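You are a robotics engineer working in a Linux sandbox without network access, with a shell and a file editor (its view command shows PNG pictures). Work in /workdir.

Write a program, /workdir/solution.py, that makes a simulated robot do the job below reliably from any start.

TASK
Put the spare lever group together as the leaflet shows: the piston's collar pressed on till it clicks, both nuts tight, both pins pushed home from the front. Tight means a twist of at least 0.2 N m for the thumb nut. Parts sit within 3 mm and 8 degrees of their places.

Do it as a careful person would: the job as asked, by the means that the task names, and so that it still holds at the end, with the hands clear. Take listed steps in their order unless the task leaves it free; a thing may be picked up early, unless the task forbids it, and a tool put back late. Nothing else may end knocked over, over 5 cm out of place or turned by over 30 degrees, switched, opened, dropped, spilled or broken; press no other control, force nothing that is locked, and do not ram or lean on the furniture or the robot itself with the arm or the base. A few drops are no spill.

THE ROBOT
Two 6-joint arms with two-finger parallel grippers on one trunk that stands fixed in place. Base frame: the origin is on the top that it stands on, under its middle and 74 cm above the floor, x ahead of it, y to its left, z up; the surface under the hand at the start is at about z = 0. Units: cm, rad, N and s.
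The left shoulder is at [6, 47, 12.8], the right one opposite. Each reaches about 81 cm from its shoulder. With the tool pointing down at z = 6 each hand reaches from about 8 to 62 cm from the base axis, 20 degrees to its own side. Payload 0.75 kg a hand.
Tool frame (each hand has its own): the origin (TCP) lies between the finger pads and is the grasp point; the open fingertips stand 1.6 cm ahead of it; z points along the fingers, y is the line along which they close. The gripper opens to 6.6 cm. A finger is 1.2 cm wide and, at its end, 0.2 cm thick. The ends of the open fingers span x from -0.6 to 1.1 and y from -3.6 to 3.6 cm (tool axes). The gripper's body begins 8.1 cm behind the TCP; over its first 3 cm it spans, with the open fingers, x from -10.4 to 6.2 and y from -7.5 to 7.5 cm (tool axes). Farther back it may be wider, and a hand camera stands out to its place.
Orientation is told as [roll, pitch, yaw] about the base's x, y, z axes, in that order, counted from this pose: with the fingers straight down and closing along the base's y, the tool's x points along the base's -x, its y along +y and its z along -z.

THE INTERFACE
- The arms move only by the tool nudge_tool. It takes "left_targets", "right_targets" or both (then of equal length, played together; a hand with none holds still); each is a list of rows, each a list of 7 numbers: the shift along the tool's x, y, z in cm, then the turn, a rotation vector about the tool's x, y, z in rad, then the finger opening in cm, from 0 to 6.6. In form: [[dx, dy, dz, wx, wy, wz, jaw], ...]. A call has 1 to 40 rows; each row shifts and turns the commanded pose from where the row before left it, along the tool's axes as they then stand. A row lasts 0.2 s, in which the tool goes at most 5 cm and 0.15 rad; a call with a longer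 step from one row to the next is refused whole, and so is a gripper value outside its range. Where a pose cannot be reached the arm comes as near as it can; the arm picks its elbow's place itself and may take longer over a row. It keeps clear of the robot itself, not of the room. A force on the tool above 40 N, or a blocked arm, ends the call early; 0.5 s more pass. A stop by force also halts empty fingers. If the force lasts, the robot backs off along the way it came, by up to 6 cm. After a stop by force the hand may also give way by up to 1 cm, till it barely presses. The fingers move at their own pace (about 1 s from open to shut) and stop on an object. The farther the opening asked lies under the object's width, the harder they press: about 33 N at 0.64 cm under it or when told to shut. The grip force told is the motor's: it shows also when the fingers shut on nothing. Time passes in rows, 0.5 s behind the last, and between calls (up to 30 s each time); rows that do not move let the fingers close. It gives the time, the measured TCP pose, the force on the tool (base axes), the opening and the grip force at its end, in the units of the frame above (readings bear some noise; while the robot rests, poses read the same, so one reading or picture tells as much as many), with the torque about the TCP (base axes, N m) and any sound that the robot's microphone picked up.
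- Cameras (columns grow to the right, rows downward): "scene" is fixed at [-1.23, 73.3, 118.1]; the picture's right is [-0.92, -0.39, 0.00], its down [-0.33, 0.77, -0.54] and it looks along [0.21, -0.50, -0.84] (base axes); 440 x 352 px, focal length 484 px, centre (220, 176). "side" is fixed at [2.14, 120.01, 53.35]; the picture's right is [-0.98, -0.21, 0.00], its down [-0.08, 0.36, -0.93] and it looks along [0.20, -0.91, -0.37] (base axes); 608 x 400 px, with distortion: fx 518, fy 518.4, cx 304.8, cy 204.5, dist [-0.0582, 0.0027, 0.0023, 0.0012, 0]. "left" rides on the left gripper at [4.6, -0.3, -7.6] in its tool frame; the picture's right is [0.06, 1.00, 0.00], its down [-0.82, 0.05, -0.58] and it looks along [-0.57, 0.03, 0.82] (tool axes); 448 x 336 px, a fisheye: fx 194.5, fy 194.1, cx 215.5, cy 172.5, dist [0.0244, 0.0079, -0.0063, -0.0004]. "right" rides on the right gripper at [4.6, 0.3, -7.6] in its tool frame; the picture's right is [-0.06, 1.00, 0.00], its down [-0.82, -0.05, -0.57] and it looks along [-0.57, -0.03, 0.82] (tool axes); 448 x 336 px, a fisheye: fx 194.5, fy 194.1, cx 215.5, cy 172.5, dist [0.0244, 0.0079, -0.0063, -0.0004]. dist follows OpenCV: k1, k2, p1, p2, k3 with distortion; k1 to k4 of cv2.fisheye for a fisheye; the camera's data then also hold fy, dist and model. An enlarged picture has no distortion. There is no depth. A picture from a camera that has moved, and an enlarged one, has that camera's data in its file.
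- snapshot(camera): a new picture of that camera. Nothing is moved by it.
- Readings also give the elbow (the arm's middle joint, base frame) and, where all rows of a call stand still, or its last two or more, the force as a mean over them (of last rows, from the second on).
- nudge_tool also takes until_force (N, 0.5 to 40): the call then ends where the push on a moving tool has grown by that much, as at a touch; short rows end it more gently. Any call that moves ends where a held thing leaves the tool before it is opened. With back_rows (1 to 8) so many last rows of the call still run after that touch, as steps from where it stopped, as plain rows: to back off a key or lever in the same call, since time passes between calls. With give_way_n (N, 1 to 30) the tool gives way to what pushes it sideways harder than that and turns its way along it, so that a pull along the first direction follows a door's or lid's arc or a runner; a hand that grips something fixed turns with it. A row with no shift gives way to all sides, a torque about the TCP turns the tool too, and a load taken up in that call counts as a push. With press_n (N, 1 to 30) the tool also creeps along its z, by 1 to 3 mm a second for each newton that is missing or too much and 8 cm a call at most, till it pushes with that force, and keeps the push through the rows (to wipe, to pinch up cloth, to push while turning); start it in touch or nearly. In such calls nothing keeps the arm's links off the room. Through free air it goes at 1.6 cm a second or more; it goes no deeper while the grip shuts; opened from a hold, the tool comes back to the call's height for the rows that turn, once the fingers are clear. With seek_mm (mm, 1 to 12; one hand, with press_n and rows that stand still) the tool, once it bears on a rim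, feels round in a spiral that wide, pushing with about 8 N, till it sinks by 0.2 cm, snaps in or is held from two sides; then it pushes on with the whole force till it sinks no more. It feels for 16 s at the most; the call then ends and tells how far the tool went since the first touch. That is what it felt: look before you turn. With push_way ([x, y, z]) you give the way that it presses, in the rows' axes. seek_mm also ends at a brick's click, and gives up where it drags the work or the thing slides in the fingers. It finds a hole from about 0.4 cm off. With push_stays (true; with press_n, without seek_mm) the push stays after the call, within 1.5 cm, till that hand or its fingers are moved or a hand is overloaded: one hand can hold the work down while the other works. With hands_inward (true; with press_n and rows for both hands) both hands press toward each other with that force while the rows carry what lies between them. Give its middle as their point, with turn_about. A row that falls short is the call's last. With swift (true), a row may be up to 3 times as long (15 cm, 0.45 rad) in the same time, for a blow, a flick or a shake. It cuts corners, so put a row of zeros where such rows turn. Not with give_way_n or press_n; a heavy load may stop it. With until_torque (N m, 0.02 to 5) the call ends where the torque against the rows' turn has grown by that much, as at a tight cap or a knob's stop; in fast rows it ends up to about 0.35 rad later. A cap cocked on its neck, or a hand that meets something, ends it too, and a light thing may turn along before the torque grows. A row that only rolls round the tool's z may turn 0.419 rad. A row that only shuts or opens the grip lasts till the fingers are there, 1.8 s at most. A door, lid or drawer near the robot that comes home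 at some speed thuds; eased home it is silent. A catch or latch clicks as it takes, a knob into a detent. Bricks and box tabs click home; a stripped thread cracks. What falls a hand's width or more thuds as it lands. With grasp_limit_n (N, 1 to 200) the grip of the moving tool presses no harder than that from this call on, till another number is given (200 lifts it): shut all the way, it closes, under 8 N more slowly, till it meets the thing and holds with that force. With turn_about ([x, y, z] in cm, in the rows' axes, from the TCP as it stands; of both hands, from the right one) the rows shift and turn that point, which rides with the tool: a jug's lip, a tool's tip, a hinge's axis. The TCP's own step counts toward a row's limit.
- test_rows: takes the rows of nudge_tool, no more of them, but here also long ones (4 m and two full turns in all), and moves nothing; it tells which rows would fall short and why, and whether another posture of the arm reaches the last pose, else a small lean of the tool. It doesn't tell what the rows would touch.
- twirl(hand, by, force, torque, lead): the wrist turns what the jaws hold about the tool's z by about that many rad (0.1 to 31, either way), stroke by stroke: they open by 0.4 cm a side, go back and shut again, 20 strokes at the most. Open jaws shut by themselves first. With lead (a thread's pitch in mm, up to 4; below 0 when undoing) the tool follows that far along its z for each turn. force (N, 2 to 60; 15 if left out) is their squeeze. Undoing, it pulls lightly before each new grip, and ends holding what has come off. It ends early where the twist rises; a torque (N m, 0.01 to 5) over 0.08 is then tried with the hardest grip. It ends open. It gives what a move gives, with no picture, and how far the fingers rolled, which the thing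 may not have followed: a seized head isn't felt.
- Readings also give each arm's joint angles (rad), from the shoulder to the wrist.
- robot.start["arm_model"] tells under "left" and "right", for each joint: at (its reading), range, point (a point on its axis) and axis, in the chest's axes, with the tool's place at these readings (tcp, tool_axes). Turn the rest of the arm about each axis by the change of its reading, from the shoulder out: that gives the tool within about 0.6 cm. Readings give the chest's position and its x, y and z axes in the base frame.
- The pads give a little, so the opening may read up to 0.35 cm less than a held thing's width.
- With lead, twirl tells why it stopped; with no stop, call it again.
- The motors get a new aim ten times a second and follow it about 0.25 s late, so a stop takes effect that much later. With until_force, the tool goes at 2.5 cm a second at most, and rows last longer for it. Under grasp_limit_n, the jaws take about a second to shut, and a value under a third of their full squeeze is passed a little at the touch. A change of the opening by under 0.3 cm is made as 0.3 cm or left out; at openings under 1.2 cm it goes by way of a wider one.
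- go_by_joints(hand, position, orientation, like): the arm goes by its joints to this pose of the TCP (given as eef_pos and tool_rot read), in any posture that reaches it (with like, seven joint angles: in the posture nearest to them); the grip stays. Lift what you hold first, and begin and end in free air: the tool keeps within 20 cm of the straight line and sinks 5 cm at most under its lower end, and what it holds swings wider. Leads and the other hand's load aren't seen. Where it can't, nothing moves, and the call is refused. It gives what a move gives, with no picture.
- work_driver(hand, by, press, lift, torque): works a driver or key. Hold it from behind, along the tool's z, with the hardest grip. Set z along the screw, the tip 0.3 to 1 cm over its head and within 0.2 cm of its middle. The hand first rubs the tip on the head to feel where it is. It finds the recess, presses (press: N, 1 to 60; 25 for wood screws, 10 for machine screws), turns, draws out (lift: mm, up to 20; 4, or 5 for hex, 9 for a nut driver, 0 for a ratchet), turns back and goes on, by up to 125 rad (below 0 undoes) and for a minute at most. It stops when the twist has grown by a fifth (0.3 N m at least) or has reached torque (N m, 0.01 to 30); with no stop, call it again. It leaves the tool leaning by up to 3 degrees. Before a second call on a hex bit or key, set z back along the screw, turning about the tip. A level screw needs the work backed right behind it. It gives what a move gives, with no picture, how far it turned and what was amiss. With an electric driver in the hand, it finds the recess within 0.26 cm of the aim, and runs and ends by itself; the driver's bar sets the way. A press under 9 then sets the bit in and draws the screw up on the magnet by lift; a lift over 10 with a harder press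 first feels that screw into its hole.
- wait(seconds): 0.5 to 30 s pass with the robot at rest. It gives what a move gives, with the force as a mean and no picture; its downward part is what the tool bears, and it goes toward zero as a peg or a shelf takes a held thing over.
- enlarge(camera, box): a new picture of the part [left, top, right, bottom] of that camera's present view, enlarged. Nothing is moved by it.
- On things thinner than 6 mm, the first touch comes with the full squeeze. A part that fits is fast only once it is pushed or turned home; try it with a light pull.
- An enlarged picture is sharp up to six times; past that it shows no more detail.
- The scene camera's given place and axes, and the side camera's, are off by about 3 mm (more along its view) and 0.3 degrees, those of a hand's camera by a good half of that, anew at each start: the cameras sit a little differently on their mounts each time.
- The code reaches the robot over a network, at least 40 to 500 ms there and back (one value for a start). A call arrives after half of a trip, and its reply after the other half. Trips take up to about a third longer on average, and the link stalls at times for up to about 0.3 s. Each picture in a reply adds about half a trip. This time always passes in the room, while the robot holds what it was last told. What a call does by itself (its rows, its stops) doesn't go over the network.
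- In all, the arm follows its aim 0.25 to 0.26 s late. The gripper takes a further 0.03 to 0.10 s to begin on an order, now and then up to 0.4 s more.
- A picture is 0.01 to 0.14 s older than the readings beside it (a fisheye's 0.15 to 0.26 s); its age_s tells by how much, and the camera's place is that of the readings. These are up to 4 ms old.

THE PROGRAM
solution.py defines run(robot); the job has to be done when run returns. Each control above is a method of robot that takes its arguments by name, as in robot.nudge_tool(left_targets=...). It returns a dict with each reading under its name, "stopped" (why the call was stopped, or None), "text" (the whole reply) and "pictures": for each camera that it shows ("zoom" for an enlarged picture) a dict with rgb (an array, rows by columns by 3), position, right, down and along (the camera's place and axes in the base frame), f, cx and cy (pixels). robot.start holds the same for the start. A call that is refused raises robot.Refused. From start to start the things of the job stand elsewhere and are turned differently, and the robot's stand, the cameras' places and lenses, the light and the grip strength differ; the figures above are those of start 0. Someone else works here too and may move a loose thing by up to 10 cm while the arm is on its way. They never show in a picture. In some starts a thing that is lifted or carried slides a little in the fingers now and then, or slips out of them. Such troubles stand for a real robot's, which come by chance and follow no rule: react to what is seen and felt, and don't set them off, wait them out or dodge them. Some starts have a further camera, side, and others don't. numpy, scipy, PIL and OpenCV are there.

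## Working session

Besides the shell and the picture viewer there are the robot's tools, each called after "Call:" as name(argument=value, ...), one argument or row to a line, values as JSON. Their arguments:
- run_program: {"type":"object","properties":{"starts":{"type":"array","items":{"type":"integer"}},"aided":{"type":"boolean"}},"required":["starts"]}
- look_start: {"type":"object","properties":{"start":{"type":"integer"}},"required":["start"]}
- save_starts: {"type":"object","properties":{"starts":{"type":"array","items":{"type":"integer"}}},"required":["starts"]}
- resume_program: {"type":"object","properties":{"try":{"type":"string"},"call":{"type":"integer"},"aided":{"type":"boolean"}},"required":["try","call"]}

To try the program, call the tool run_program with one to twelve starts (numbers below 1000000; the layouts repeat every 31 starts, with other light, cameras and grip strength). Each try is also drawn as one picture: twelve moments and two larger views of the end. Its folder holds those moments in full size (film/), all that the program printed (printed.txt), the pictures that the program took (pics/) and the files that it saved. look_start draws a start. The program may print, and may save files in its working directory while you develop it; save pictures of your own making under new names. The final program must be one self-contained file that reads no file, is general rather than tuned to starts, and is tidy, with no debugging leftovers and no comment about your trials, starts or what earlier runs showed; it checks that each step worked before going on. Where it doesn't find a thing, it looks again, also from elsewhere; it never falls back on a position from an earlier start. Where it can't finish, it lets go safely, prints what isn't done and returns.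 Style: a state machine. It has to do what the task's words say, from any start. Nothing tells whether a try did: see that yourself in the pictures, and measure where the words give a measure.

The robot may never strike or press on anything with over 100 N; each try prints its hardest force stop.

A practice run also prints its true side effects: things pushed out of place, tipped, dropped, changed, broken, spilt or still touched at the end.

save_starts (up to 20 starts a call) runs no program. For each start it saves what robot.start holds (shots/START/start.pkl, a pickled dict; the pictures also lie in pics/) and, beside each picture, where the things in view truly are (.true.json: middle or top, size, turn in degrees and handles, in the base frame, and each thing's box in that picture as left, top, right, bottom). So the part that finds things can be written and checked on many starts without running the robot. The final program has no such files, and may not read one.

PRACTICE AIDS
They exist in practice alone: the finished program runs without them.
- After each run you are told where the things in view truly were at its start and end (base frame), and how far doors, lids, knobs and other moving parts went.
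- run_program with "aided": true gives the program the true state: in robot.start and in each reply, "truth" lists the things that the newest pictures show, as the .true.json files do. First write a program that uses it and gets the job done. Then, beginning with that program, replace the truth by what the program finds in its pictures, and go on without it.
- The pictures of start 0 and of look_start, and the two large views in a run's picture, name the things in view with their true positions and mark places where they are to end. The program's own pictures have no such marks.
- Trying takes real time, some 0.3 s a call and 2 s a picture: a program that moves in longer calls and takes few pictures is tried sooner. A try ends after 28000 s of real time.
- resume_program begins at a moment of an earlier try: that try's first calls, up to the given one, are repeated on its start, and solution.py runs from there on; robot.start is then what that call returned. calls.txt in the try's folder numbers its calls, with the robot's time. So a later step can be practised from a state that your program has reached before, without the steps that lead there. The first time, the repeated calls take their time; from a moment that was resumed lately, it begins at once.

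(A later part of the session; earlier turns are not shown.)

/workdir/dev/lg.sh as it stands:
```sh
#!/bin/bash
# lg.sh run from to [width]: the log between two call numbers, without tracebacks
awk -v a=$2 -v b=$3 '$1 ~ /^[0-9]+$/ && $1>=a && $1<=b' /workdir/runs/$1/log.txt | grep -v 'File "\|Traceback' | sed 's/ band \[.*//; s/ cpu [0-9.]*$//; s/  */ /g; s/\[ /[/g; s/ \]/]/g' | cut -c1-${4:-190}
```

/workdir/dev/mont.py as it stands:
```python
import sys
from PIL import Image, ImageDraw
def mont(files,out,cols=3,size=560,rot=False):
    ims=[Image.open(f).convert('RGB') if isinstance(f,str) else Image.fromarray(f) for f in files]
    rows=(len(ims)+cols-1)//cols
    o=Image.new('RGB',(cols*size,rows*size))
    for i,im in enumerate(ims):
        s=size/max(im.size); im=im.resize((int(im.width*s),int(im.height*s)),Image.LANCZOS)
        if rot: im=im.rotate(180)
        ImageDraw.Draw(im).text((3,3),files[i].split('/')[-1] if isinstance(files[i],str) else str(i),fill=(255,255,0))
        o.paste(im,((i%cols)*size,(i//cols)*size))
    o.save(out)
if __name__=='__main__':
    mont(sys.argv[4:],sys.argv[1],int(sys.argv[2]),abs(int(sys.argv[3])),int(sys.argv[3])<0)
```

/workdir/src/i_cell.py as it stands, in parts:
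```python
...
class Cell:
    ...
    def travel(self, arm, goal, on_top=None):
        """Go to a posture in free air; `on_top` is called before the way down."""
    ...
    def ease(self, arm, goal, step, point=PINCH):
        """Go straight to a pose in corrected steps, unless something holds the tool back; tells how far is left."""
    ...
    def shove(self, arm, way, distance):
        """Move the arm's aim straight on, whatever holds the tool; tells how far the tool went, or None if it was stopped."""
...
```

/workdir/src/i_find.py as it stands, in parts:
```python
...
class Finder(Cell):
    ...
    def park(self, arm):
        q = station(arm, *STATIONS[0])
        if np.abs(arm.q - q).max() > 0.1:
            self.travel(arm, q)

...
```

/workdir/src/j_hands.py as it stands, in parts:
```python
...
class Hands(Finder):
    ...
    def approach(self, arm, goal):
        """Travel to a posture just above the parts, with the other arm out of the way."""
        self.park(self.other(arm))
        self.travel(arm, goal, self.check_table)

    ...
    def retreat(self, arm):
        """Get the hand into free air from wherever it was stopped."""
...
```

Call:
run_program(
  starts=[4,8,12,17,26,13,3,27],
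  aided=true,
)

```text
start 4: the program ran to its end; ended at 1374 s after 838 calls; force stops 0; side effects: none; picture: runs/045_start4/film.png
truly, at the start (base frame, cm): spare group head middle [30.5, 7.2, 7.9], turned -99.0 degrees; cylinder liner middle [44.3, 16.4, 3.2], turned -71.0 degrees; piston middle [49.2, 34.8, 6.4], turned -64.0 degrees; piston seal middle [23.7, 31.1, 0.4], turned 146.0 degrees; piston seal middle [17.0, 0.6, 0.4], turned -157.0 degrees; spacer ring middle [45.0, 5.6, 0.4], turned 44.0 degrees; cylinder cover middle [27.8, -16.8, 2.3], turned -109.0 degrees; hand lever middle [36.5, -26.8, 3.9], turned -109.0 degrees; cross pin middle [27.4, -26.8, 3.4], turned -109.0 degrees; cross pin middle [25.8, -31.5, 3.4], turned -109.0 degrees; piston collar middle [32.0, 26.3, 0.8], turned 108.0 degrees; thumb nut middle [18.2, -23.1, 1.6], turned -109.0 degrees; thumb nut middle [16.3, -28.8, 1.6], turned -109.0 degrees; parts board middle [28.0, -23.8, 2.4], turned -109.0 degrees; lever group leaflet middle [62.7, -1.2, 13.3], turned -91.0 degrees; mill crank middle [41.6, 49.2, 16.3], turned -90.0 degrees
truly, at the end (base frame, cm): spare group head middle [30.4, 7.2, 7.9], turned -99.0 degrees; cylinder liner middle [31.1, 11.2, 6.4], turned 13.0 degrees; piston middle [31.1, 11.1, 9.4], turned -99.0 degrees; piston seal middle [31.0, 11.1, 5.8], turned 125.0 degrees; piston seal middle [31.1, 11.1, 4.2], turned -144.0 degrees; cylinder cover middle [31.0, 11.1, 10.1], turned -99.0 degrees; hand lever middle [30.3, 5.8, 14.8], turned -98.0 degrees; cross pin middle [31.3, 16.0, 14.8], turned -89.0 degrees; cross pin middle [30.6, 11.2, 14.8], turned 40.0 degrees; piston collar middle [31.1, 11.1, 7.1], turned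 92.0 degrees; thumb nut middle [35.6, 10.5, 11.4], turned -30.0 degrees; thumb nut middle [26.5, 11.9, 11.4], turned -87.0 degrees; mill crank middle [41.6, 49.2, 16.3], turned -90.0 degrees; crank nut middle [41.6, 53.4, 16.3], turned -90.0 degrees; mill hopper middle [41.6, 53.4, 11.5], turned -90.0 degrees; ring burr middle [41.6, 53.4, 8.0], turned -90.0 degrees
[838] The lever group is put together.
calls 838 t 1374.4 real 1063 cpu 79

start 8: the program ran to its end; ended at 1588 s after 948 calls; force stops 0; side effects: none; picture: runs/045_start8/film.png
truly, at the start (base frame, cm): spare group head middle [31.2, -7.7, 7.9], turned -160.0 degrees; cylinder liner middle [23.8, 7.9, 3.2], turned -17.0 degrees; piston middle [44.5, 10.3, 6.4], turned 38.0 degrees; piston seal middle [27.3, 19.5, 0.4], turned -98.0 degrees; piston seal middle [23.2, 28.7, 0.4], turned -137.0 degrees; spacer ring middle [45.8, 28.9, 0.4], turned 135.0 degrees; cylinder cover middle [31.4, -28.0, 2.3], turned -94.0 degrees; hand lever middle [42.4, -35.3, 3.9], turned -94.0 degrees; cross pin middle [33.7, -37.6, 3.4], turned -94.0 degrees; cross pin middle [33.3, -42.6, 3.4], turned -94.0 degrees; piston collar middle [32.5, 12.3, 0.8], turned -111.0 degrees; thumb nut middle [23.8, -36.5, 1.6], turned -94.0 degrees; thumb nut middle [23.4, -42.5, 1.6], turned -94.0 degrees; crank nut middle [41.6, 43.4, 16.3], turned -90.0 degrees; mill hopper middle [41.6, 43.4, 11.5], turned -90.0 degrees; mill crank middle [41.6, 39.2, 16.3], turned -90.0 degrees
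truly, at the end (base frame, cm): spare group head middle [31.3, -7.8, 7.9], turned -160.0 degrees; cylinder liner middle [35.0, -6.4, 6.4], turned -8.0 degrees; piston middle [35.0, -6.3, 9.4], turned 21.0 degrees; cylinder cover middle [35.0, -6.4, 10.1], turned -160.0 degrees; hand lever middle [29.9, -8.2, 14.8], turned -160.0 degrees; cross pin middle [39.3, -4.2, 14.8], turned -8.0 degrees; cross pin middle [34.8, -6.0, 14.8], turned -114.0 degrees; thumb nut middle [33.5, -2.1, 11.4], turned -4.0 degrees; thumb nut middle [36.6, -10.7, 11.4], turned 7.0 degrees; crank nut middle [41.6, 43.4, 16.3], turned -90.0 degrees; mill crank middle [41.6, 39.2, 16.3], turned -90.0 degrees; mill hopper middle [41.6, 43.4, 11.5], turned -90.0 degrees; ring burr middle [41.6, 43.4, 8.0], turned -90.0 degrees; cone burr middle [41.6, 43.4, 8.6], turned -90.0 degrees; scrap tray middle [26.6, 50.4, 1.0], turned -90.0 degrees; coffee mill middle [41.6, 43.4, 8.2], turned -90.0 degrees
[89] T: put the liner in: the liner is not where it was
[583] T: tighten a thumb nut: the fingers met something beside the thumb nut
[765] The pin is not in its place; taking it again.
[790] T: push a pin home: the lever is not where it was
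[794] T: push a pin home: not in its place: lever
[837] The pin is not in its place; taking it again.
[948] The lever group is put together.
calls 948 t 1587.9 real 1238 cpu 87

start 12: the program ran to its end; ended at 1436 s after 919 calls; force stops 0; side effects: lg pin0 is still touched; picture: runs/045_start12/film.png
truly, at the start (base frame, cm): spare group head middle [39.3, 6.4, 7.9], turned -74.0 degrees; cylinder liner middle [29.6, 23.5, 3.2], turned 173.0 degrees; piston middle [46.1, 31.8, 6.4], turned -139.0 degrees; piston seal middle [29.0, 37.8, 0.4], turned 118.0 degrees; piston seal middle [9.7, 15.1, 0.4], turned 73.0 degrees; spacer ring middle [24.2, 12.1, 0.4], turned -131.0 degrees; cylinder cover middle [28.6, -12.9, 2.3], turned -91.0 degrees; hand lever middle [40.0, -19.7, 3.9], turned -91.0 degrees; cross pin middle [31.4, -22.5, 3.4], turned -91.0 degrees; cross pin middle [31.3, -27.5, 3.4], turned -91.0 degrees; piston collar middle [40.7, 24.3, 0.8], turned -97.0 degrees; thumb nut middle [20.0, -21.4, 1.6], turned 146.0 degrees; thumb nut middle [21.4, -27.8, 1.6], turned -91.0 degrees; parts board middle [31.0, -19.5, 2.4], turned -91.0 degrees; mill crank middle [41.6, 49.2, 16.3], turned -90.0 degrees; lever group leaflet middle [62.0, 0.5, 13.3], turned -85.0 degrees
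truly, at the end (base frame, cm): spare group head middle [39.3, 6.4, 7.9], turned -74.0 degrees; cylinder liner middle [38.2, 10.2, 6.4], turned 151.0 degrees; piston middle [38.2, 10.1, 9.4], turned 106.0 degrees; piston seal middle [38.2, 10.2, 5.8], turned 61.0 degrees; piston seal middle [38.2, 10.2, 4.2], turned 61.0 degrees; spacer ring middle [38.2, 10.2, 5.0], turned -120.0 degrees; cylinder cover middle [38.2, 10.2, 10.1], turned -75.0 degrees; hand lever middle [39.7, 4.9, 14.8], turned -74.0 degrees; cross pin middle [33.3, 13.5, 18.5], turned -76.0 degrees; cross pin middle [31.3, -27.6, 3.4], turned -91.0 degrees; piston collar middle [38.2, 10.1, 7.1], turned -90.0 degrees; thumb nut middle [33.8, 9.0, 11.4], turned 172.0 degrees; thumb nut middle [42.6, 11.5, 11.4], turned 44.0 degrees; mill crank middle [41.6, 49.2, 16.3], turned -90.0 degrees; crank nut middle [41.6, 53.4, 16.3], turned -90.0 degrees; mill hopper middle [41.6, 53.4, 11.5], turned -90.0 degrees
[301] T: put the collar on: the collar is not where it was
[888] T: push a pin home: the lever is not where it was
[902] T: push a pin home: the lever is not where it was
[904] T: push a pin home: no place to set the pin down
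[916] T: push a pin home: the lever is not where it was
[918] T: push a pin home: no place to set the pin down
[919] T: push a pin home: no place to set the pin down
[919] Not done: push a pin home; push a pin home
calls 919 t 1435.5 real 1075 cpu 92

start 17: the program ran to its end; ended at 1867 s after 962 calls; force stops 1, the hardest at 40 N; side effects: none; picture: runs/045_start17/film.png
truly, at the start (base frame, cm): spare group head middle [22.6, 3.9, 7.9], turned 92.0 degrees; cylinder liner middle [41.3, 14.6, 3.2], turned -15.0 degrees; piston middle [43.5, 29.8, 6.4], turned -131.0 degrees; piston seal middle [4.6, 12.2, 0.4], turned 91.0 degrees; piston seal middle [12.6, 32.6, 0.4], turned -155.0 degrees; spacer ring middle [22.5, 19.1, 0.4], turned -83.0 degrees; cylinder cover middle [21.5, -19.0, 2.3], turned -87.0 degrees; hand lever middle [33.4, -24.9, 3.9], turned -87.0 degrees; cross pin middle [24.9, -28.3, 3.4], turned -87.0 degrees; cross pin middle [25.2, -33.3, 3.4], turned -87.0 degrees; piston collar middle [30.6, 21.3, 0.8], turned -120.0 degrees; thumb nut middle [15.0, -28.4, 1.6], turned -87.0 degrees; thumb nut middle [15.6, -36.2, 1.6], turned 148.0 degrees; crank nut middle [36.6, 48.4, 16.3], turned -90.0 degrees; mill crank middle [36.6, 44.2, 16.3], turned -90.0 degrees; mill hopper middle [36.6, 48.4, 11.5], turned -90.0 degrees
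truly, at the end (base frame, cm): spare group head middle [22.5, 4.0, 7.9], turned 91.0 degrees; cylinder liner middle [22.7, 0.0, 6.4], turned 2.0 degrees; piston middle [22.7, 0.1, 9.4], turned 92.0 degrees; piston seal middle [22.7, 0.0, 5.8], turned 92.0 degrees; piston seal middle [22.7, 0.0, 4.2], turned -43.0 degrees; spacer ring middle [22.6, 0.0, 5.0], turned -69.0 degrees; cylinder cover middle [22.7, 0.0, 10.1], turned 91.0 degrees; hand lever middle [22.5, 5.4, 14.8], turned 92.0 degrees; cross pin middle [23.3, -4.8, 14.8], turned 95.0 degrees; cross pin middle [23.1, 0.0, 14.8], turned 92.0 degrees; piston collar middle [22.7, 0.1, 7.1], turned -148.0 degrees; thumb nut middle [27.2, 0.1, 11.4], turned -128.0 degrees; thumb nut middle [18.0, -0.1, 11.4], turned -23.0 degrees; crank nut middle [36.6, 48.4, 16.3], turned -90.0 degrees; mill crank middle [36.6, 44.2, 16.3], turned -90.0 degrees; mill hopper middle [36.6, 48.4, 11.5], turned -90.0 degrees
[495] T: start a thumb nut: the thumb nut does not start on its stud
[504] T: start a thumb nut: the right arm stopped in row 2 (right hand): the force on the tool passed its limit at 40 N (the readings ar
[875] The pin is not in its place; taking it again.
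[962] The lever group is put together.
calls 962 t 1866.7 real 1428 cpu 86

start 26: the program ran to its end; ended at 1841 s after 951 calls; force stops 0; side effects: none; picture: runs/045_start26/film.png
truly, at the start (base frame, cm): spare group head middle [30.5, 3.4, 7.9], turned -97.0 degrees; cylinder liner middle [40.3, 21.3, 3.2], turned -108.0 degrees; piston middle [43.4, 34.2, 6.4], turned 19.0 degrees; piston seal middle [14.7, 12.0, 0.4], turned 95.0 degrees; piston seal middle [13.2, 26.6, 0.4], turned -2.0 degrees; spacer ring middle [26.4, 35.5, 0.4], turned -110.0 degrees; cylinder cover middle [27.0, -18.6, 2.3], turned -90.0 degrees; hand lever middle [38.5, -25.2, 3.9], turned -90.0 degrees; cross pin middle [29.9, -28.1, 3.4], turned -90.0 degrees; cross pin middle [29.9, -33.1, 3.4], turned -90.0 degrees; piston collar middle [24.8, 23.4, 0.8], turned -59.0 degrees; thumb nut middle [20.0, -27.6, 1.6], turned -90.0 degrees; thumb nut middle [20.0, -33.6, 1.6], turned -90.0 degrees; parts board middle [29.5, -25.1, 2.4], turned -90.0 degrees; lever group leaflet middle [56.8, 1.5, 13.3], turned -89.0 degrees
truly, at the end (base frame, cm): spare group head middle [30.5, 3.3, 7.9], turned -97.0 degrees; cylinder liner middle [31.1, 7.3, 6.4], turned -75.0 degrees; piston middle [31.0, 7.2, 9.4], turned -97.0 degrees; piston seal middle [31.0, 7.3, 5.8], turned 105.0 degrees; piston seal middle [31.1, 7.3, 4.2], turned -49.0 degrees; spacer ring middle [31.0, 7.2, 5.0], turned -144.0 degrees; cylinder cover middle [31.0, 7.2, 10.1], turned -97.0 degrees; hand lever middle [30.5, 1.8, 14.8], turned -96.0 degrees; cross pin middle [31.2, 12.1, 14.8], turned -89.0 degrees; cross pin middle [30.6, 7.2, 14.8], turned -92.0 degrees; piston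 collar middle [31.0, 7.2, 7.1], turned -66.0 degrees; thumb nut middle [26.4, 7.9, 11.4], turned -84.0 degrees; thumb nut middle [35.6, 6.8, 11.4], turned -140.0 degrees; mill crank middle [36.6, 49.2, 16.3], turned -90.0 degrees; crank nut middle [36.6, 53.4, 16.3], turned -90.0 degrees; mill hopper middle [36.6, 53.4, 11.5], turned -90.0 degrees
[169] T: put the first seal on: the seal is not where it was
[438] The cover is not in its place; taking it again.
[951] The lever group is put together.
calls 951 t 1841.1 real 1286 cpu 83

start 13: the program ran to its end; ended at 558 s after 366 calls; force stops 0; side effects: none; picture: runs/045_start13/film.png
truly, at the start (base frame, cm): spare group head middle [40.4, -1.2, 7.9], turned -140.0 degrees; cylinder liner middle [20.6, 3.1, 3.2], turned -56.0 degrees; piston middle [47.5, 25.6, 6.4], turned -84.0 degrees; piston seal middle [38.3, 35.8, 0.4], turned -99.0 degrees; piston seal middle [23.2, 31.4, 0.4], turned 175.0 degrees; spacer ring middle [46.4, 17.0, 0.4], turned 76.0 degrees; cylinder cover middle [24.3, -21.4, 2.3], turned -95.0 degrees; hand lever middle [35.2, -28.9, 3.9], turned -95.0 degrees; cross pin middle [26.4, -31.1, 3.4], turned -95.0 degrees; cross pin middle [26.0, -36.0, 3.4], turned -95.0 degrees; piston collar middle [35.0, 19.5, 0.8], turned 141.0 degrees; thumb nut middle [16.6, -29.8, 1.6], turned -95.0 degrees; thumb nut middle [16.1, -35.8, 1.6], turned -95.0 degrees; crank nut middle [41.6, 48.4, 16.3], turned -90.0 degrees; mill crank middle [41.6, 44.2, 16.3], turned -90.0 degrees; mill hopper middle [41.6, 48.4, 11.5], turned -90.0 degrees
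truly, at the end (base frame, cm): spare group head middle [40.4, -1.2, 7.9], turned -140.0 degrees; cylinder liner middle [43.4, 1.5, 6.4], turned -30.0 degrees; piston middle [43.4, 1.5, 9.4], turned -140.0 degrees; piston seal middle [43.4, 1.5, 5.8], turned -76.0 degrees; piston seal middle [43.3, 1.5, 4.2], turned -97.0 degrees; spacer ring middle [43.4, 1.5, 5.0], turned 108.0 degrees; cylinder cover middle [24.3, -21.4, 2.3], turned -95.0 degrees; hand lever middle [35.2, -28.9, 3.9], turned -95.0 degrees; cross pin middle [26.4, -31.1, 3.4], turned -95.0 degrees; cross pin middle [26.0, -36.0, 3.4], turned -95.0 degrees; piston collar middle [43.4, 1.4, 7.2], turned 49.0 degrees; thumb nut middle [16.6, -29.8, 1.6], turned -95.0 degrees; thumb nut middle [16.1, -35.8, 1.6], turned -95.0 degrees; crank nut middle [41.6, 48.4, 16.3], turned -90.0 degrees; mill crank middle [41.6, 44.2, 16.3], turned -90.0 degrees; mill hopper middle [41.6, 48.4, 11.5], turned -90.0 degrees
[173] T: put the first seal on: the seal cannot be brought to its place in this grip
[175] T: put the first seal on: the seal cannot be brought to its place in this grip
[280] T: put the second seal on: the left arm stopped in row 18 (left hand): the held thing left the tool; the commanded pose is now the
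[364] T: press the collar till it clicks: no way for a hand to the collar
[364] T: press the collar till it clicks: no way for a hand to the collar
[364] T: press the collar till it clicks: no way for a hand to the collar
[364] T: press the collar till it clicks: no way for a hand to the collar
[366] Not done: press the collar till it clicks; put the cover on; start a thumb nut; run a thumb nut down; start a thumb nut; run a thu
calls 366 t 557.4 real 399 cpu 47

start 3: the program ran to its end; ended at 1680 s after 978 calls; force stops 0; side effects: lg pin1 is still touched; picture: runs/045_start3/film.png
truly, at the start (base frame, cm): spare group head middle [36.1, -8.2, 7.9], turned -179.0 degrees; cylinder liner middle [37.7, 19.5, 3.2], turned 19.0 degrees; piston middle [47.3, 18.3, 6.4], turned -106.0 degrees; piston seal middle [18.4, 26.0, 0.4], turned -177.0 degrees; piston seal middle [25.3, 3.7, 0.4], turned -72.0 degrees; spacer ring middle [45.9, 10.0, 0.4], turned -158.0 degrees; cylinder cover middle [27.8, -27.5, 2.3], turned -93.0 degrees; hand lever middle [39.0, -34.7, 3.9], turned -93.0 degrees; cross pin middle [30.2, -37.1, 3.4], turned -93.0 degrees; cross pin middle [30.0, -42.1, 3.4], turned -93.0 degrees; piston collar middle [38.9, 2.8, 0.8], turned -80.0 degrees; thumb nut middle [20.4, -36.2, 1.6], turned -93.0 degrees; thumb nut middle [19.3, -43.9, 1.6], turned -27.0 degrees; crank nut middle [41.6, 43.4, 16.3], turned -90.0 degrees; mill hopper middle [41.6, 43.4, 11.5], turned -90.0 degrees; mill crank middle [41.6, 39.2, 16.3], turned -90.0 degrees
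truly, at the end (base frame, cm): spare group head middle [36.1, -8.3, 7.9], turned -179.0 degrees; cylinder liner middle [40.1, -8.3, 6.4], turned -112.0 degrees; piston middle [40.1, -8.3, 9.4], turned -179.0 degrees; piston seal middle [40.1, -8.4, 5.8], turned 92.0 degrees; piston seal middle [40.0, -8.4, 4.2], turned -110.0 degrees; spacer ring middle [40.0, -8.4, 5.0], turned 137.0 degrees; cylinder cover middle [40.0, -8.3, 10.1], turned -179.0 degrees; hand lever middle [34.7, -8.5, 14.8], turned -178.0 degrees; cross pin middle [44.9, -7.7, 14.8], turned -169.0 degrees; cross pin middle [38.6, 5.1, 18.4], turned -89.0 degrees; piston collar middle [40.1, -8.3, 7.1], turned -11.0 degrees; thumb nut middle [40.0, -3.7, 11.4], turned 141.0 degrees; thumb nut middle [40.2, -12.9, 11.4], turned 169.0 degrees; lever group leaflet middle [62.7, -7.6, 13.3], turned -94.0 degrees; parts board middle [29.8, -34.1, 2.4], turned -93.0 degrees; mill crank middle [41.6, 39.2, 16.3], turned -90.0 degrees
[98] T: put the liner in: the left arm stopped in row 7 (left hand): the held thing left the tool; the commanded pose is now the measur
[489] The thumb nut is not in its place; taking it again.
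[841] T: push a pin home: the pin does not go in
[878] T: push a pin home: the fingers met something beside the pin
[894] T: push a pin home: the fingers met something beside the pin
[910] T: push a pin home: the fingers met something beside the pin
[972] T: push a pin home: the lever is not where it was
[975] T: push a pin home: not in its place: lever
[978] T: push a pin home: not in its place: lever
[978] Not done: push a pin home
calls 978 t 1679.6 real 1198 cpu 93

start 27: the program ran to its end; ended at 3043 s after 2530 calls; force stops 0; side effects: none; picture: runs/045_start27/film.png
truly, at the start (base frame, cm): spare group head middle [27.1, -0.5, 7.9], turned 177.0 degrees; cylinder liner middle [41.5, 16.3, 3.2], turned 63.0 degrees; piston middle [42.5, 25.5, 6.4], turned -111.0 degrees; piston seal middle [23.5, 39.1, 0.4], turned -142.0 degrees; piston seal middle [16.3, 16.6, 0.4], turned -166.0 degrees; spacer ring middle [30.7, 26.1, 0.4], turned 108.0 degrees; cylinder cover middle [25.3, -17.4, 2.3], turned -88.0 degrees; hand lever middle [37.0, -23.6, 3.9], turned -88.0 degrees; cross pin middle [28.4, -26.8, 3.4], turned -88.0 degrees; cross pin middle [28.6, -31.8, 3.4], turned -88.0 degrees; piston collar middle [30.9, 12.6, 0.8], turned 46.0 degrees; thumb nut middle [19.6, -25.1, 1.6], turned 177.0 degrees; thumb nut middle [20.0, -34.3, 1.6], turned -102.0 degrees; parts board middle [28.0, -23.8, 2.4], turned -88.0 degrees; lever group leaflet middle [59.2, 3.4, 13.3], turned -90.0 degrees; mill crank middle [36.6, 49.2, 16.3], turned -90.0 degrees
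truly, at the end (base frame, cm): spare group head middle [27.1, -0.5, 7.9], turned 177.0 degrees; cylinder liner middle [31.1, -0.6, 6.4], turned -27.0 degrees; piston middle [31.1, -0.6, 9.4], turned 178.0 degrees; piston seal middle [31.1, -0.6, 4.2], turned 82.0 degrees; piston seal middle [31.1, -0.6, 5.8], turned -115.0 degrees; spacer ring middle [31.1, -0.6, 5.0], turned 134.0 degrees; cylinder cover middle [31.1, -0.6, 10.1], turned 177.0 degrees; hand lever middle [25.3, -0.1, 14.8], turned 175.0 degrees; cross pin middle [28.4, -26.8, 3.4], turned -88.0 degrees; cross pin middle [28.6, -31.8, 3.4], turned -88.0 degrees; piston collar middle [31.1, -0.6, 7.1], turned 40.0 degrees; thumb nut middle [31.3, 3.9, 11.4], turned 94.0 degrees; thumb nut middle [30.8, -5.3, 11.4], turned -71.0 degrees; mill crank middle [36.6, 49.2, 16.3], turned -90.0 degrees; crank nut middle [36.6, 53.4, 16.3], turned -90.0 degrees; mill hopper middle [36.6, 53.4, 11.5], turned -90.0 degrees
ng it again.
[1241] The lever is not in its place; taking it again.
[1270] The lever is not in its place; taking it again.
[1301] The lever is not in its place; taking it again.
[1332] The lever is not in its place; taking it again.
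[1363] The lever is not in its place; taking it again.
[1392] The lever is not in its place; taking it again.
[1423] The lever is not in its place; taking it again.
[1457] The lever is not in its place; taking it again.
[1486] The lever is not in its place; taking it again.
[1516] The lever is not in its place; taking it again.
[1547] The lever is not in its place; taking it again.
[1580] The lever is not in its place; taking it again.
[1609] The lever is not in its place; taking it again.
[1639] The lever is not in its place; taking it again.
[1671] The lever is not in its place; taking it again.
[1705] The lever is not in its place; taking it again.
[1734] The lever is not in its place; taking it again.
[1762] The lever is not in its place; taking it again.
[1793] The lever is not in its place; taking it again.
[1824] The lever is not in its place; taking it again.
[1852] The lever is not in its place; taking it again.
[1881] The lever is not in its place; taking it again.
[1918] The lever is not in its place; taking it again.
[1947] The lever is not in its place; taking it again.
[1978] The lever is not in its place; taking it again.
[2010] The lever is not in its place; taking it again.
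[2038] The lever is not in its place; taking it again.
[2067] The lever is not in its place; taking it again.
[2097] The lever is not in its place; taking it again.
[2126] The lever is not in its place; taking it again.
[2162] The lever is not in its place; taking it again.
[2195] The lever is not in its place; taking it again.
[2231] The lever is not in its place; taking it again.
[2262] The lever is not in its place; taking it again.
[2295] The lever is not in its place; taking it again.
[2323] The lever is not in its place; taking it again.
[2355] The lever is not in its place; taking it again.
[2385] The lever is not in its place; taking it again.
[2419] The lever is not in its place; taking it again.
[2450] The lever is not in its place; taking it again.
[2486] The lever is not in its place; taking it again.
[2516] The lever is not in its place; taking it again.
[2527] T: put the lever on: the fingers met something beside the lever
[2530] Not done: put the lever on; push a pin home; push a pin home
calls 2530 t 3042.7 real 2302 cpu 208
```

```bash
cd /workdir && cat > dev/lq.sh <<'E'
#!/bin/bash
# lq.sh run from to [width]: the log between two call numbers, quiet
/workdir/dev/lg.sh $1 $2 $3 ${4:-170} | grep -v "ease(\|park(\|travel(\|approach(\|check_table\|^[0-9 .]*-> \|shove(\|check_load\|retreat(" | sed 's/^ *\([0-9]*\) [0-9.]* /\1 /; s/\. nudge //; s/ M \[[^]]*\]//; s/{.grasp_limit_n.: \([0-9.]*\)}/g\1/'
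E
chmod +x dev/lq.sh; grep -n "PRINT\|PLAN" runs/045_start27/log.txt | grep -A3 -m1 -B3 "lever is not" | cut -c1-120; a=$(grep -m1 "put the lever on" runs/045_start27/log.txt | awk '{print $1}'); dev/lq.sh 045_start27 $((a+14)) $((a+70))
```

```text
892: 425  589.0  PLAN right cost 0.16 grip 0.00 home
1062: 518  759.7  PLAN right cost 0.77 grip 0.28 home
1354: 680 1087.1  PLAN right cost 1.18 grip 0.64 home
1391: 697 1116.7  PRINT The lever is not in its place; taking it again.
1430: 720 1152.6  PLAN left cost 1.17 grip 0.64 home
1466: 736 1173.9  PRINT The lever is not in its place; taking it again.
1495: 751 1190.2  PLAN left cost 1.21 grip 0.64 home
677 r 1 pos [36.41 -20.98 4.48] F [-1.2 0. -1.3] w 3.1 0.1 
678 r 1 g200 pos [36.41 -21.02 4.47] F [1.7 0.1 -0.6] w 1.6 33.0 
679 r 7 pos [36.33 -21.15 7.6] F [-0.1 0.1 -6.5] w 1.6 33.3 
680 see lever OK score 0.77 n 530 chi 0.5 off [-0.01 0.03 -0.04] [0.2 0.4 -0.4] sd 0.14 err [0.08 0.01 0.06] tilt 0.6/1 yaw -88.8/-88.0
680 PLAN right cost 1.18 grip 0.64 home
680 STATE fit | put the lever on | real 848
680 bring(right,_,_)
681 r 40 pos [35.45 -7.51 20.11] F [-5.4 -9.6 -5.7] w 1.6 32.9 
682 r 24 pos [31.27 0.31 21.35] F [-4.8 -12.4 -7.4] w 1.6 32.9 
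684 r 4 pos [28.36 0.14 19.82] F [4.7 14.3 2.1] w 1.6 32.9 
685 see lever OK score 0.74 n 520 chi 0.1 off [0. 0. 0.] [0.2 0.1 0.] sd 0.08 err [0.27 0.33 -0.25] tilt 0.7/0 yaw 176.3/177.0
685 see group head OK score 0.76 n 128 chi 2.4 off [0.13 -0.05 0.11] [0.1 0.3 0.] sd 0.16 err [0.21 0.26 0.01] tilt 0.1/0 yaw 176.4/177.0
685 see piston REJECTED score 0.68 n 19 chi 0.4 off [0. 0.02 0.01] [0.1 0. 0.1] sd 0.08 err [0.3 0.21 0.01] tilt 0.1/0 yaw 176.4/177.0
686 r 3 pos [28.3 0.13 18.56] F [2.4 9.8 -0.1] w 1.6 32.9 
686 settled across 0.03 along -0.05 turn 0.5
687 see lever OK score 0.74 n 519 chi 0.0 off [-0. 0. 0.01] [-0. 0.1 0.] sd 0.08 err [0.18 0.34 -0.14] tilt 0.1/1 yaw 176.1/177.0
687 see group head OK score 0.77 n 125 chi 0.4 off [0.01 -0.01 0.01] [0. 0. 0.1] sd 0.07 err [0.21 0.27 0.01] tilt 0.1/0 yaw 176.4/177.0
687 see piston OK score 0.70 n 24 chi 0.2 off [-0. 0.01 0.01] [0.1 0.1 -0.] sd 0.08 err [0.29 0.22 0.] tilt 0.1/0 yaw 176.4/177.0
688 r 2 pos [28.32 0.17 18.45] F [2.2 8. -1.] w 1.6 33.2 
689 r 2 pos [28.32 0.12 18.2] F [-2.2 -5. -5.6] w 1.6 33.1 
689 settled across 0.07 along 0.01 turn 0.7
690 r 4 pos [28.29 0.25 17.57] F [0.7 10. 8.7] w 1.63 33.5 
691 r 3 pos [28.25 0.26 17.47] F [1.9 10.3 8.2] w 1.63 33.4 
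692 r 2 pos [28.28 0.24 17.48] F [-2.8 -4.7 -2.5] w 1.63 33.4 
693 r 4 pos [28.28 0.24 17.47] F [0.8 10.4 9.8] w 1.63 32.7 
693 let_go(right,_,_)
694 r 1 pos [28.28 0.25 17.47] F [1.5 8. 3.1] w 1.63 33.0 
695 r 3 g200 pos [28.28 0.24 17.47] F [1.6 6.7 2.3] w 2.53 0.1 
695 withdraw(right,_)
696 r 6 pos [28.35 0.19 21.07] F [-3. -11.1 -4.3] w 2.53 0.0 
696 STATE check | put the lever on | real 870
697 see group head OK score 0.67 n 203 chi 0.9 off [-0.03 0.02 -0.05] [0. -0.1 -0.] sd 0.07 err [0.19 0.25 0.01] tilt 0.1/0 yaw 176.4/177.0
697 see lever OK score 0.54 n 441 chi 25.6 off [-0.62 0.38 -0.12] [1.3 -3. 0.1] sd 0.30 err [0.09 0.44 -0.7] tilt 3.0/19 yaw 175.5/175.0
697 PRINT The lever is not in its place; taking it again.
697 STATE fetch | put the lever on | real 871
697 take(lever,_)
698 l 1 pos [26.06 47.15 30.03] F [0.6 0.7 -0.3] w 3.23 0.1 
699 r 39 pos [26.05 -48.08 29.56] F [6.4 0.3 2.8] w 2.53 0.1 
700 r 2 pos [26.3 -47.96 29.38] F [-4.8 -0.2 -4.8] w 2.53 0.0 
701 l 40 pos [27.89 0.41 22.66] F [-4.2 12.7 -5.6] w 3.23 0.1 
703 l 2 pos [27.9 0.29 23.] F [-3. 10.2 -5.3] w 3.23 0.1 
703 sight(left,group head)
704 see group head OK score 0.42 n 266 chi 2.0 off [0.08 0.14 -0.07] [-0. 0.2 -0.6] sd 0.21 err [0.1 0.2 0.01] tilt 0.1/0 yaw 176.9/177.0
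704 sight(left,lever)
705 see lever OK score 0.57 n 454 chi 14.8 off [0.12 0.08 -0.1] [1.8 1.2 0.6] sd 0.12 err [-0.07 0.32 -0.76] tilt 3.5/19 yaw 175.7/175.0
706 l 7 pos [27.87 0.12 17.87] F [3.8 -13.6 2.7] w 3.23 0.1 
707 l 2 pos [27.86 0.19 18.68] F [2.1 -9.8 0.4] w 3.23 0.0 
707 settled across 0.03 along 0.05 turn 0.5
707 sight(left,lever)
708 see lever OK score 0.49 n 485 chi 15.6 off [0.04 0.01 -0.25] [0.6 0.9 0.2] sd 0.12 err [-0.06 0.32 -0.71] tilt 3.8/19 yaw 175.6/175.0
709 l 2 pos [28. 0.16 18.67] F [3.2 -13.3 2.4] w 3.23 0.1 
710 l 2 pos [27.99 0.16 18.91] F [1.3 -1.4 -3.5] w 3.23 0.1 
711 l 2 pos [27.87 0.13 18.68] F [0.9 -7.5 2.4] w 3.23 0.0 
711 settled across 0.07 along -0.04 turn 0.3
712 l 4 pos [27.81 0.19 18.04] F [2.5 -8.7 3.3] w 3.23 0.1 
713 l 4 pos [27.84 0.15 17.15] F [2.4 -8.9 2.6] w 3.23 0.1 
714 l 3 pos [27.81 0.23 16.54] F [1.8 -9.4 2.8] w 3.23 0.0 
714 settled across 0.07 along -0.02 turn 0.5
715 l 1 pos [27.81 0.3 16.57] F [-1.8 6.7 -4.1] w 3.23 0.0 
716 l 1 g200 pos [27.66 0.14 16.66] F [-1.9 3.8 -0.1] w 1.63 33.4 
717 l 7 pos [27.68 0.27 20.17] F [0.2 0.6 -6.2] w 1.63 33.0 
718 see lever REJECTED score 0.58 n 545 chi 47.4 off [0.01 0.3 -0.93] [7.7 0.3 0.6] sd 0.14 err [-0.25 0.13 -1.04] tilt 3.7/9 yaw 175.9/175.0
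718 find_load(left)
720 see lever OK score 0.74 n 505 chi 0.7 off [0.01 -0.13 -0.09] [-0.9 -0.1 -0.1] sd 0.23 err [0.14 0.23 -0.23] tilt 9.0/9 yaw 175.5/175.0
720 PLAN left cost 1.17 grip 0.64 home
720 STATE fit | put the lever on | real 895
720 bring(left,_,_)
722 l 3 pos [27.64 -0.37 19.7] F [-5.2 13.3 -7.3] w 1.63 33.2 
723 see lever OK score 0.72 n 509 chi 1.1 off [0. 0. -0.01] [0.1 0.4 0.1] sd 0.08 err [0.15 0.15 -0.16] tilt 0.5/2 yaw 176.7/177.0
723 see group head OK score 0.75 n 122 chi 1.5 off [-0.03 0.03 0.07] [0. -0.1 -0.2] sd 0.13 err [0.04 0.19 0.01] tilt 0.1/0 yaw 177.1/177.0
723 see piston OK score 0.65 n 25 chi 0.5 off [0.02 0.01 0.] [0.1 -0.1 0.1] sd 0.07 err [0.12 0.17 0.] tilt 0.1/0 yaw 177.0/175.0
724 l 3 pos [27.73 -0.37 18.01] F [0.5 -3.5 1.8] w 1.63 33.2 
724 settled across 0.12 along 0.02 turn 0.1
725 see lever OK score 0.70 n 512 chi 0.2 off [0. -0. 0.] [0. 0.1 0.] sd 0.08 err [0.18 0.16 -0.12] tilt 0.4/1 yaw 177.1/177.0
725 see group head OK score 0.76 n 113 chi 1.4 off [-0.03 -0.04 0.02] [0. 0. -0.2] sd 0.06 err [0.05 0.17 0.01] tilt 0.1/0 yaw 177.2/177.0
725 see piston OK score 0.57 n 33 chi 0.2 off [0. 0.02 -0.01] [0.1 -0. 0.2] sd 0.07 err [0.12 0.18 0.01] tilt 0.1/0 yaw 176.8/175.0
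726 l 2 pos [27.78 -0.32 17.54] F [1.3 -2.7 2.8] w 1.63 33.0 
727 l 2 pos [27.57 -0.34 17.49] F [-0.6 0.9 -2.3] w 1.63 32.7 
727 settled across 0.07 along -0.07 turn 0.4
728 l 4 pos [27.58 -0.44 16.77] F [0.9 -0.7 3.8] w 1.63 33.0 
729 l 2 pos [27.65 -0.34 16.24] F [5.1 -15.2 0.6] w 1.63 33.4 
730 l 4 pos [27.61 -0.33 15.62] F [3.8 -14.5 2.8] w 1.63 33.2 
731 l 2 pos [27.61 -0.37 15.63] F [-2.5 10.1 -2.8] w 1.63 32.4 
732 l 2 pos [27.63 -0.39 15.61] F [-3.4 6.6 -2.1] w 1.63 32.8 
732 let_go(left,_,_)
733 l 1 pos [27.63 -0.36 15.61] F [1.8 -3.9 0.2] w 1.63 33.4 
```

```bash
cd /workdir && dev/lq.sh 045_start27 733 737; cd runs/045_start27; python3 ../../dev/mont.py /tmp/m.png 3 420 v0687.jpg v0697.jpg v0704.jpg v0725.jpg v0736.jpg film/$(ls film | tail -1)
```

```text
733 l 1 pos [27.63 -0.36 15.61] F [1.8 -3.9 0.2] w 1.63 33.4 
734 l 3 g200 pos [27.64 -0.39 15.57] F [-1. 4.1 -1.4] w 2.53 0.0 
734 withdraw(left,_)
735 l 9 pos [27.57 -0.41 21.02] F [-4.6 14.2 -6.2] w 2.53 0.0 
735 STATE check | put the lever on | real 911
736 see group head OK score 0.76 n 154 chi 1.8 off [-0.04 0.01 0.05] [-0. -0.2 0.1] sd 0.07 err [0.06 0.16 0.01] tilt 0.1/0 yaw 177.1/177.0
736 see lever OK score 0.71 n 414 chi 4.6 off [0.03 0.26 0.21] [-0.5 1. 0.3] sd 0.30 err [0.11 0.12 -0.07] tilt 1.2/0 yaw 177.1/177.0
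736 PRINT The lever is not in its place; taking it again.
736 STATE fetch | put the lever on | real 912
736 take(lever,_)
737 l 1 pos [27.58 -0.42 21.03] F [0.4 -1.7 0.7] w 3.14 0.1 
```

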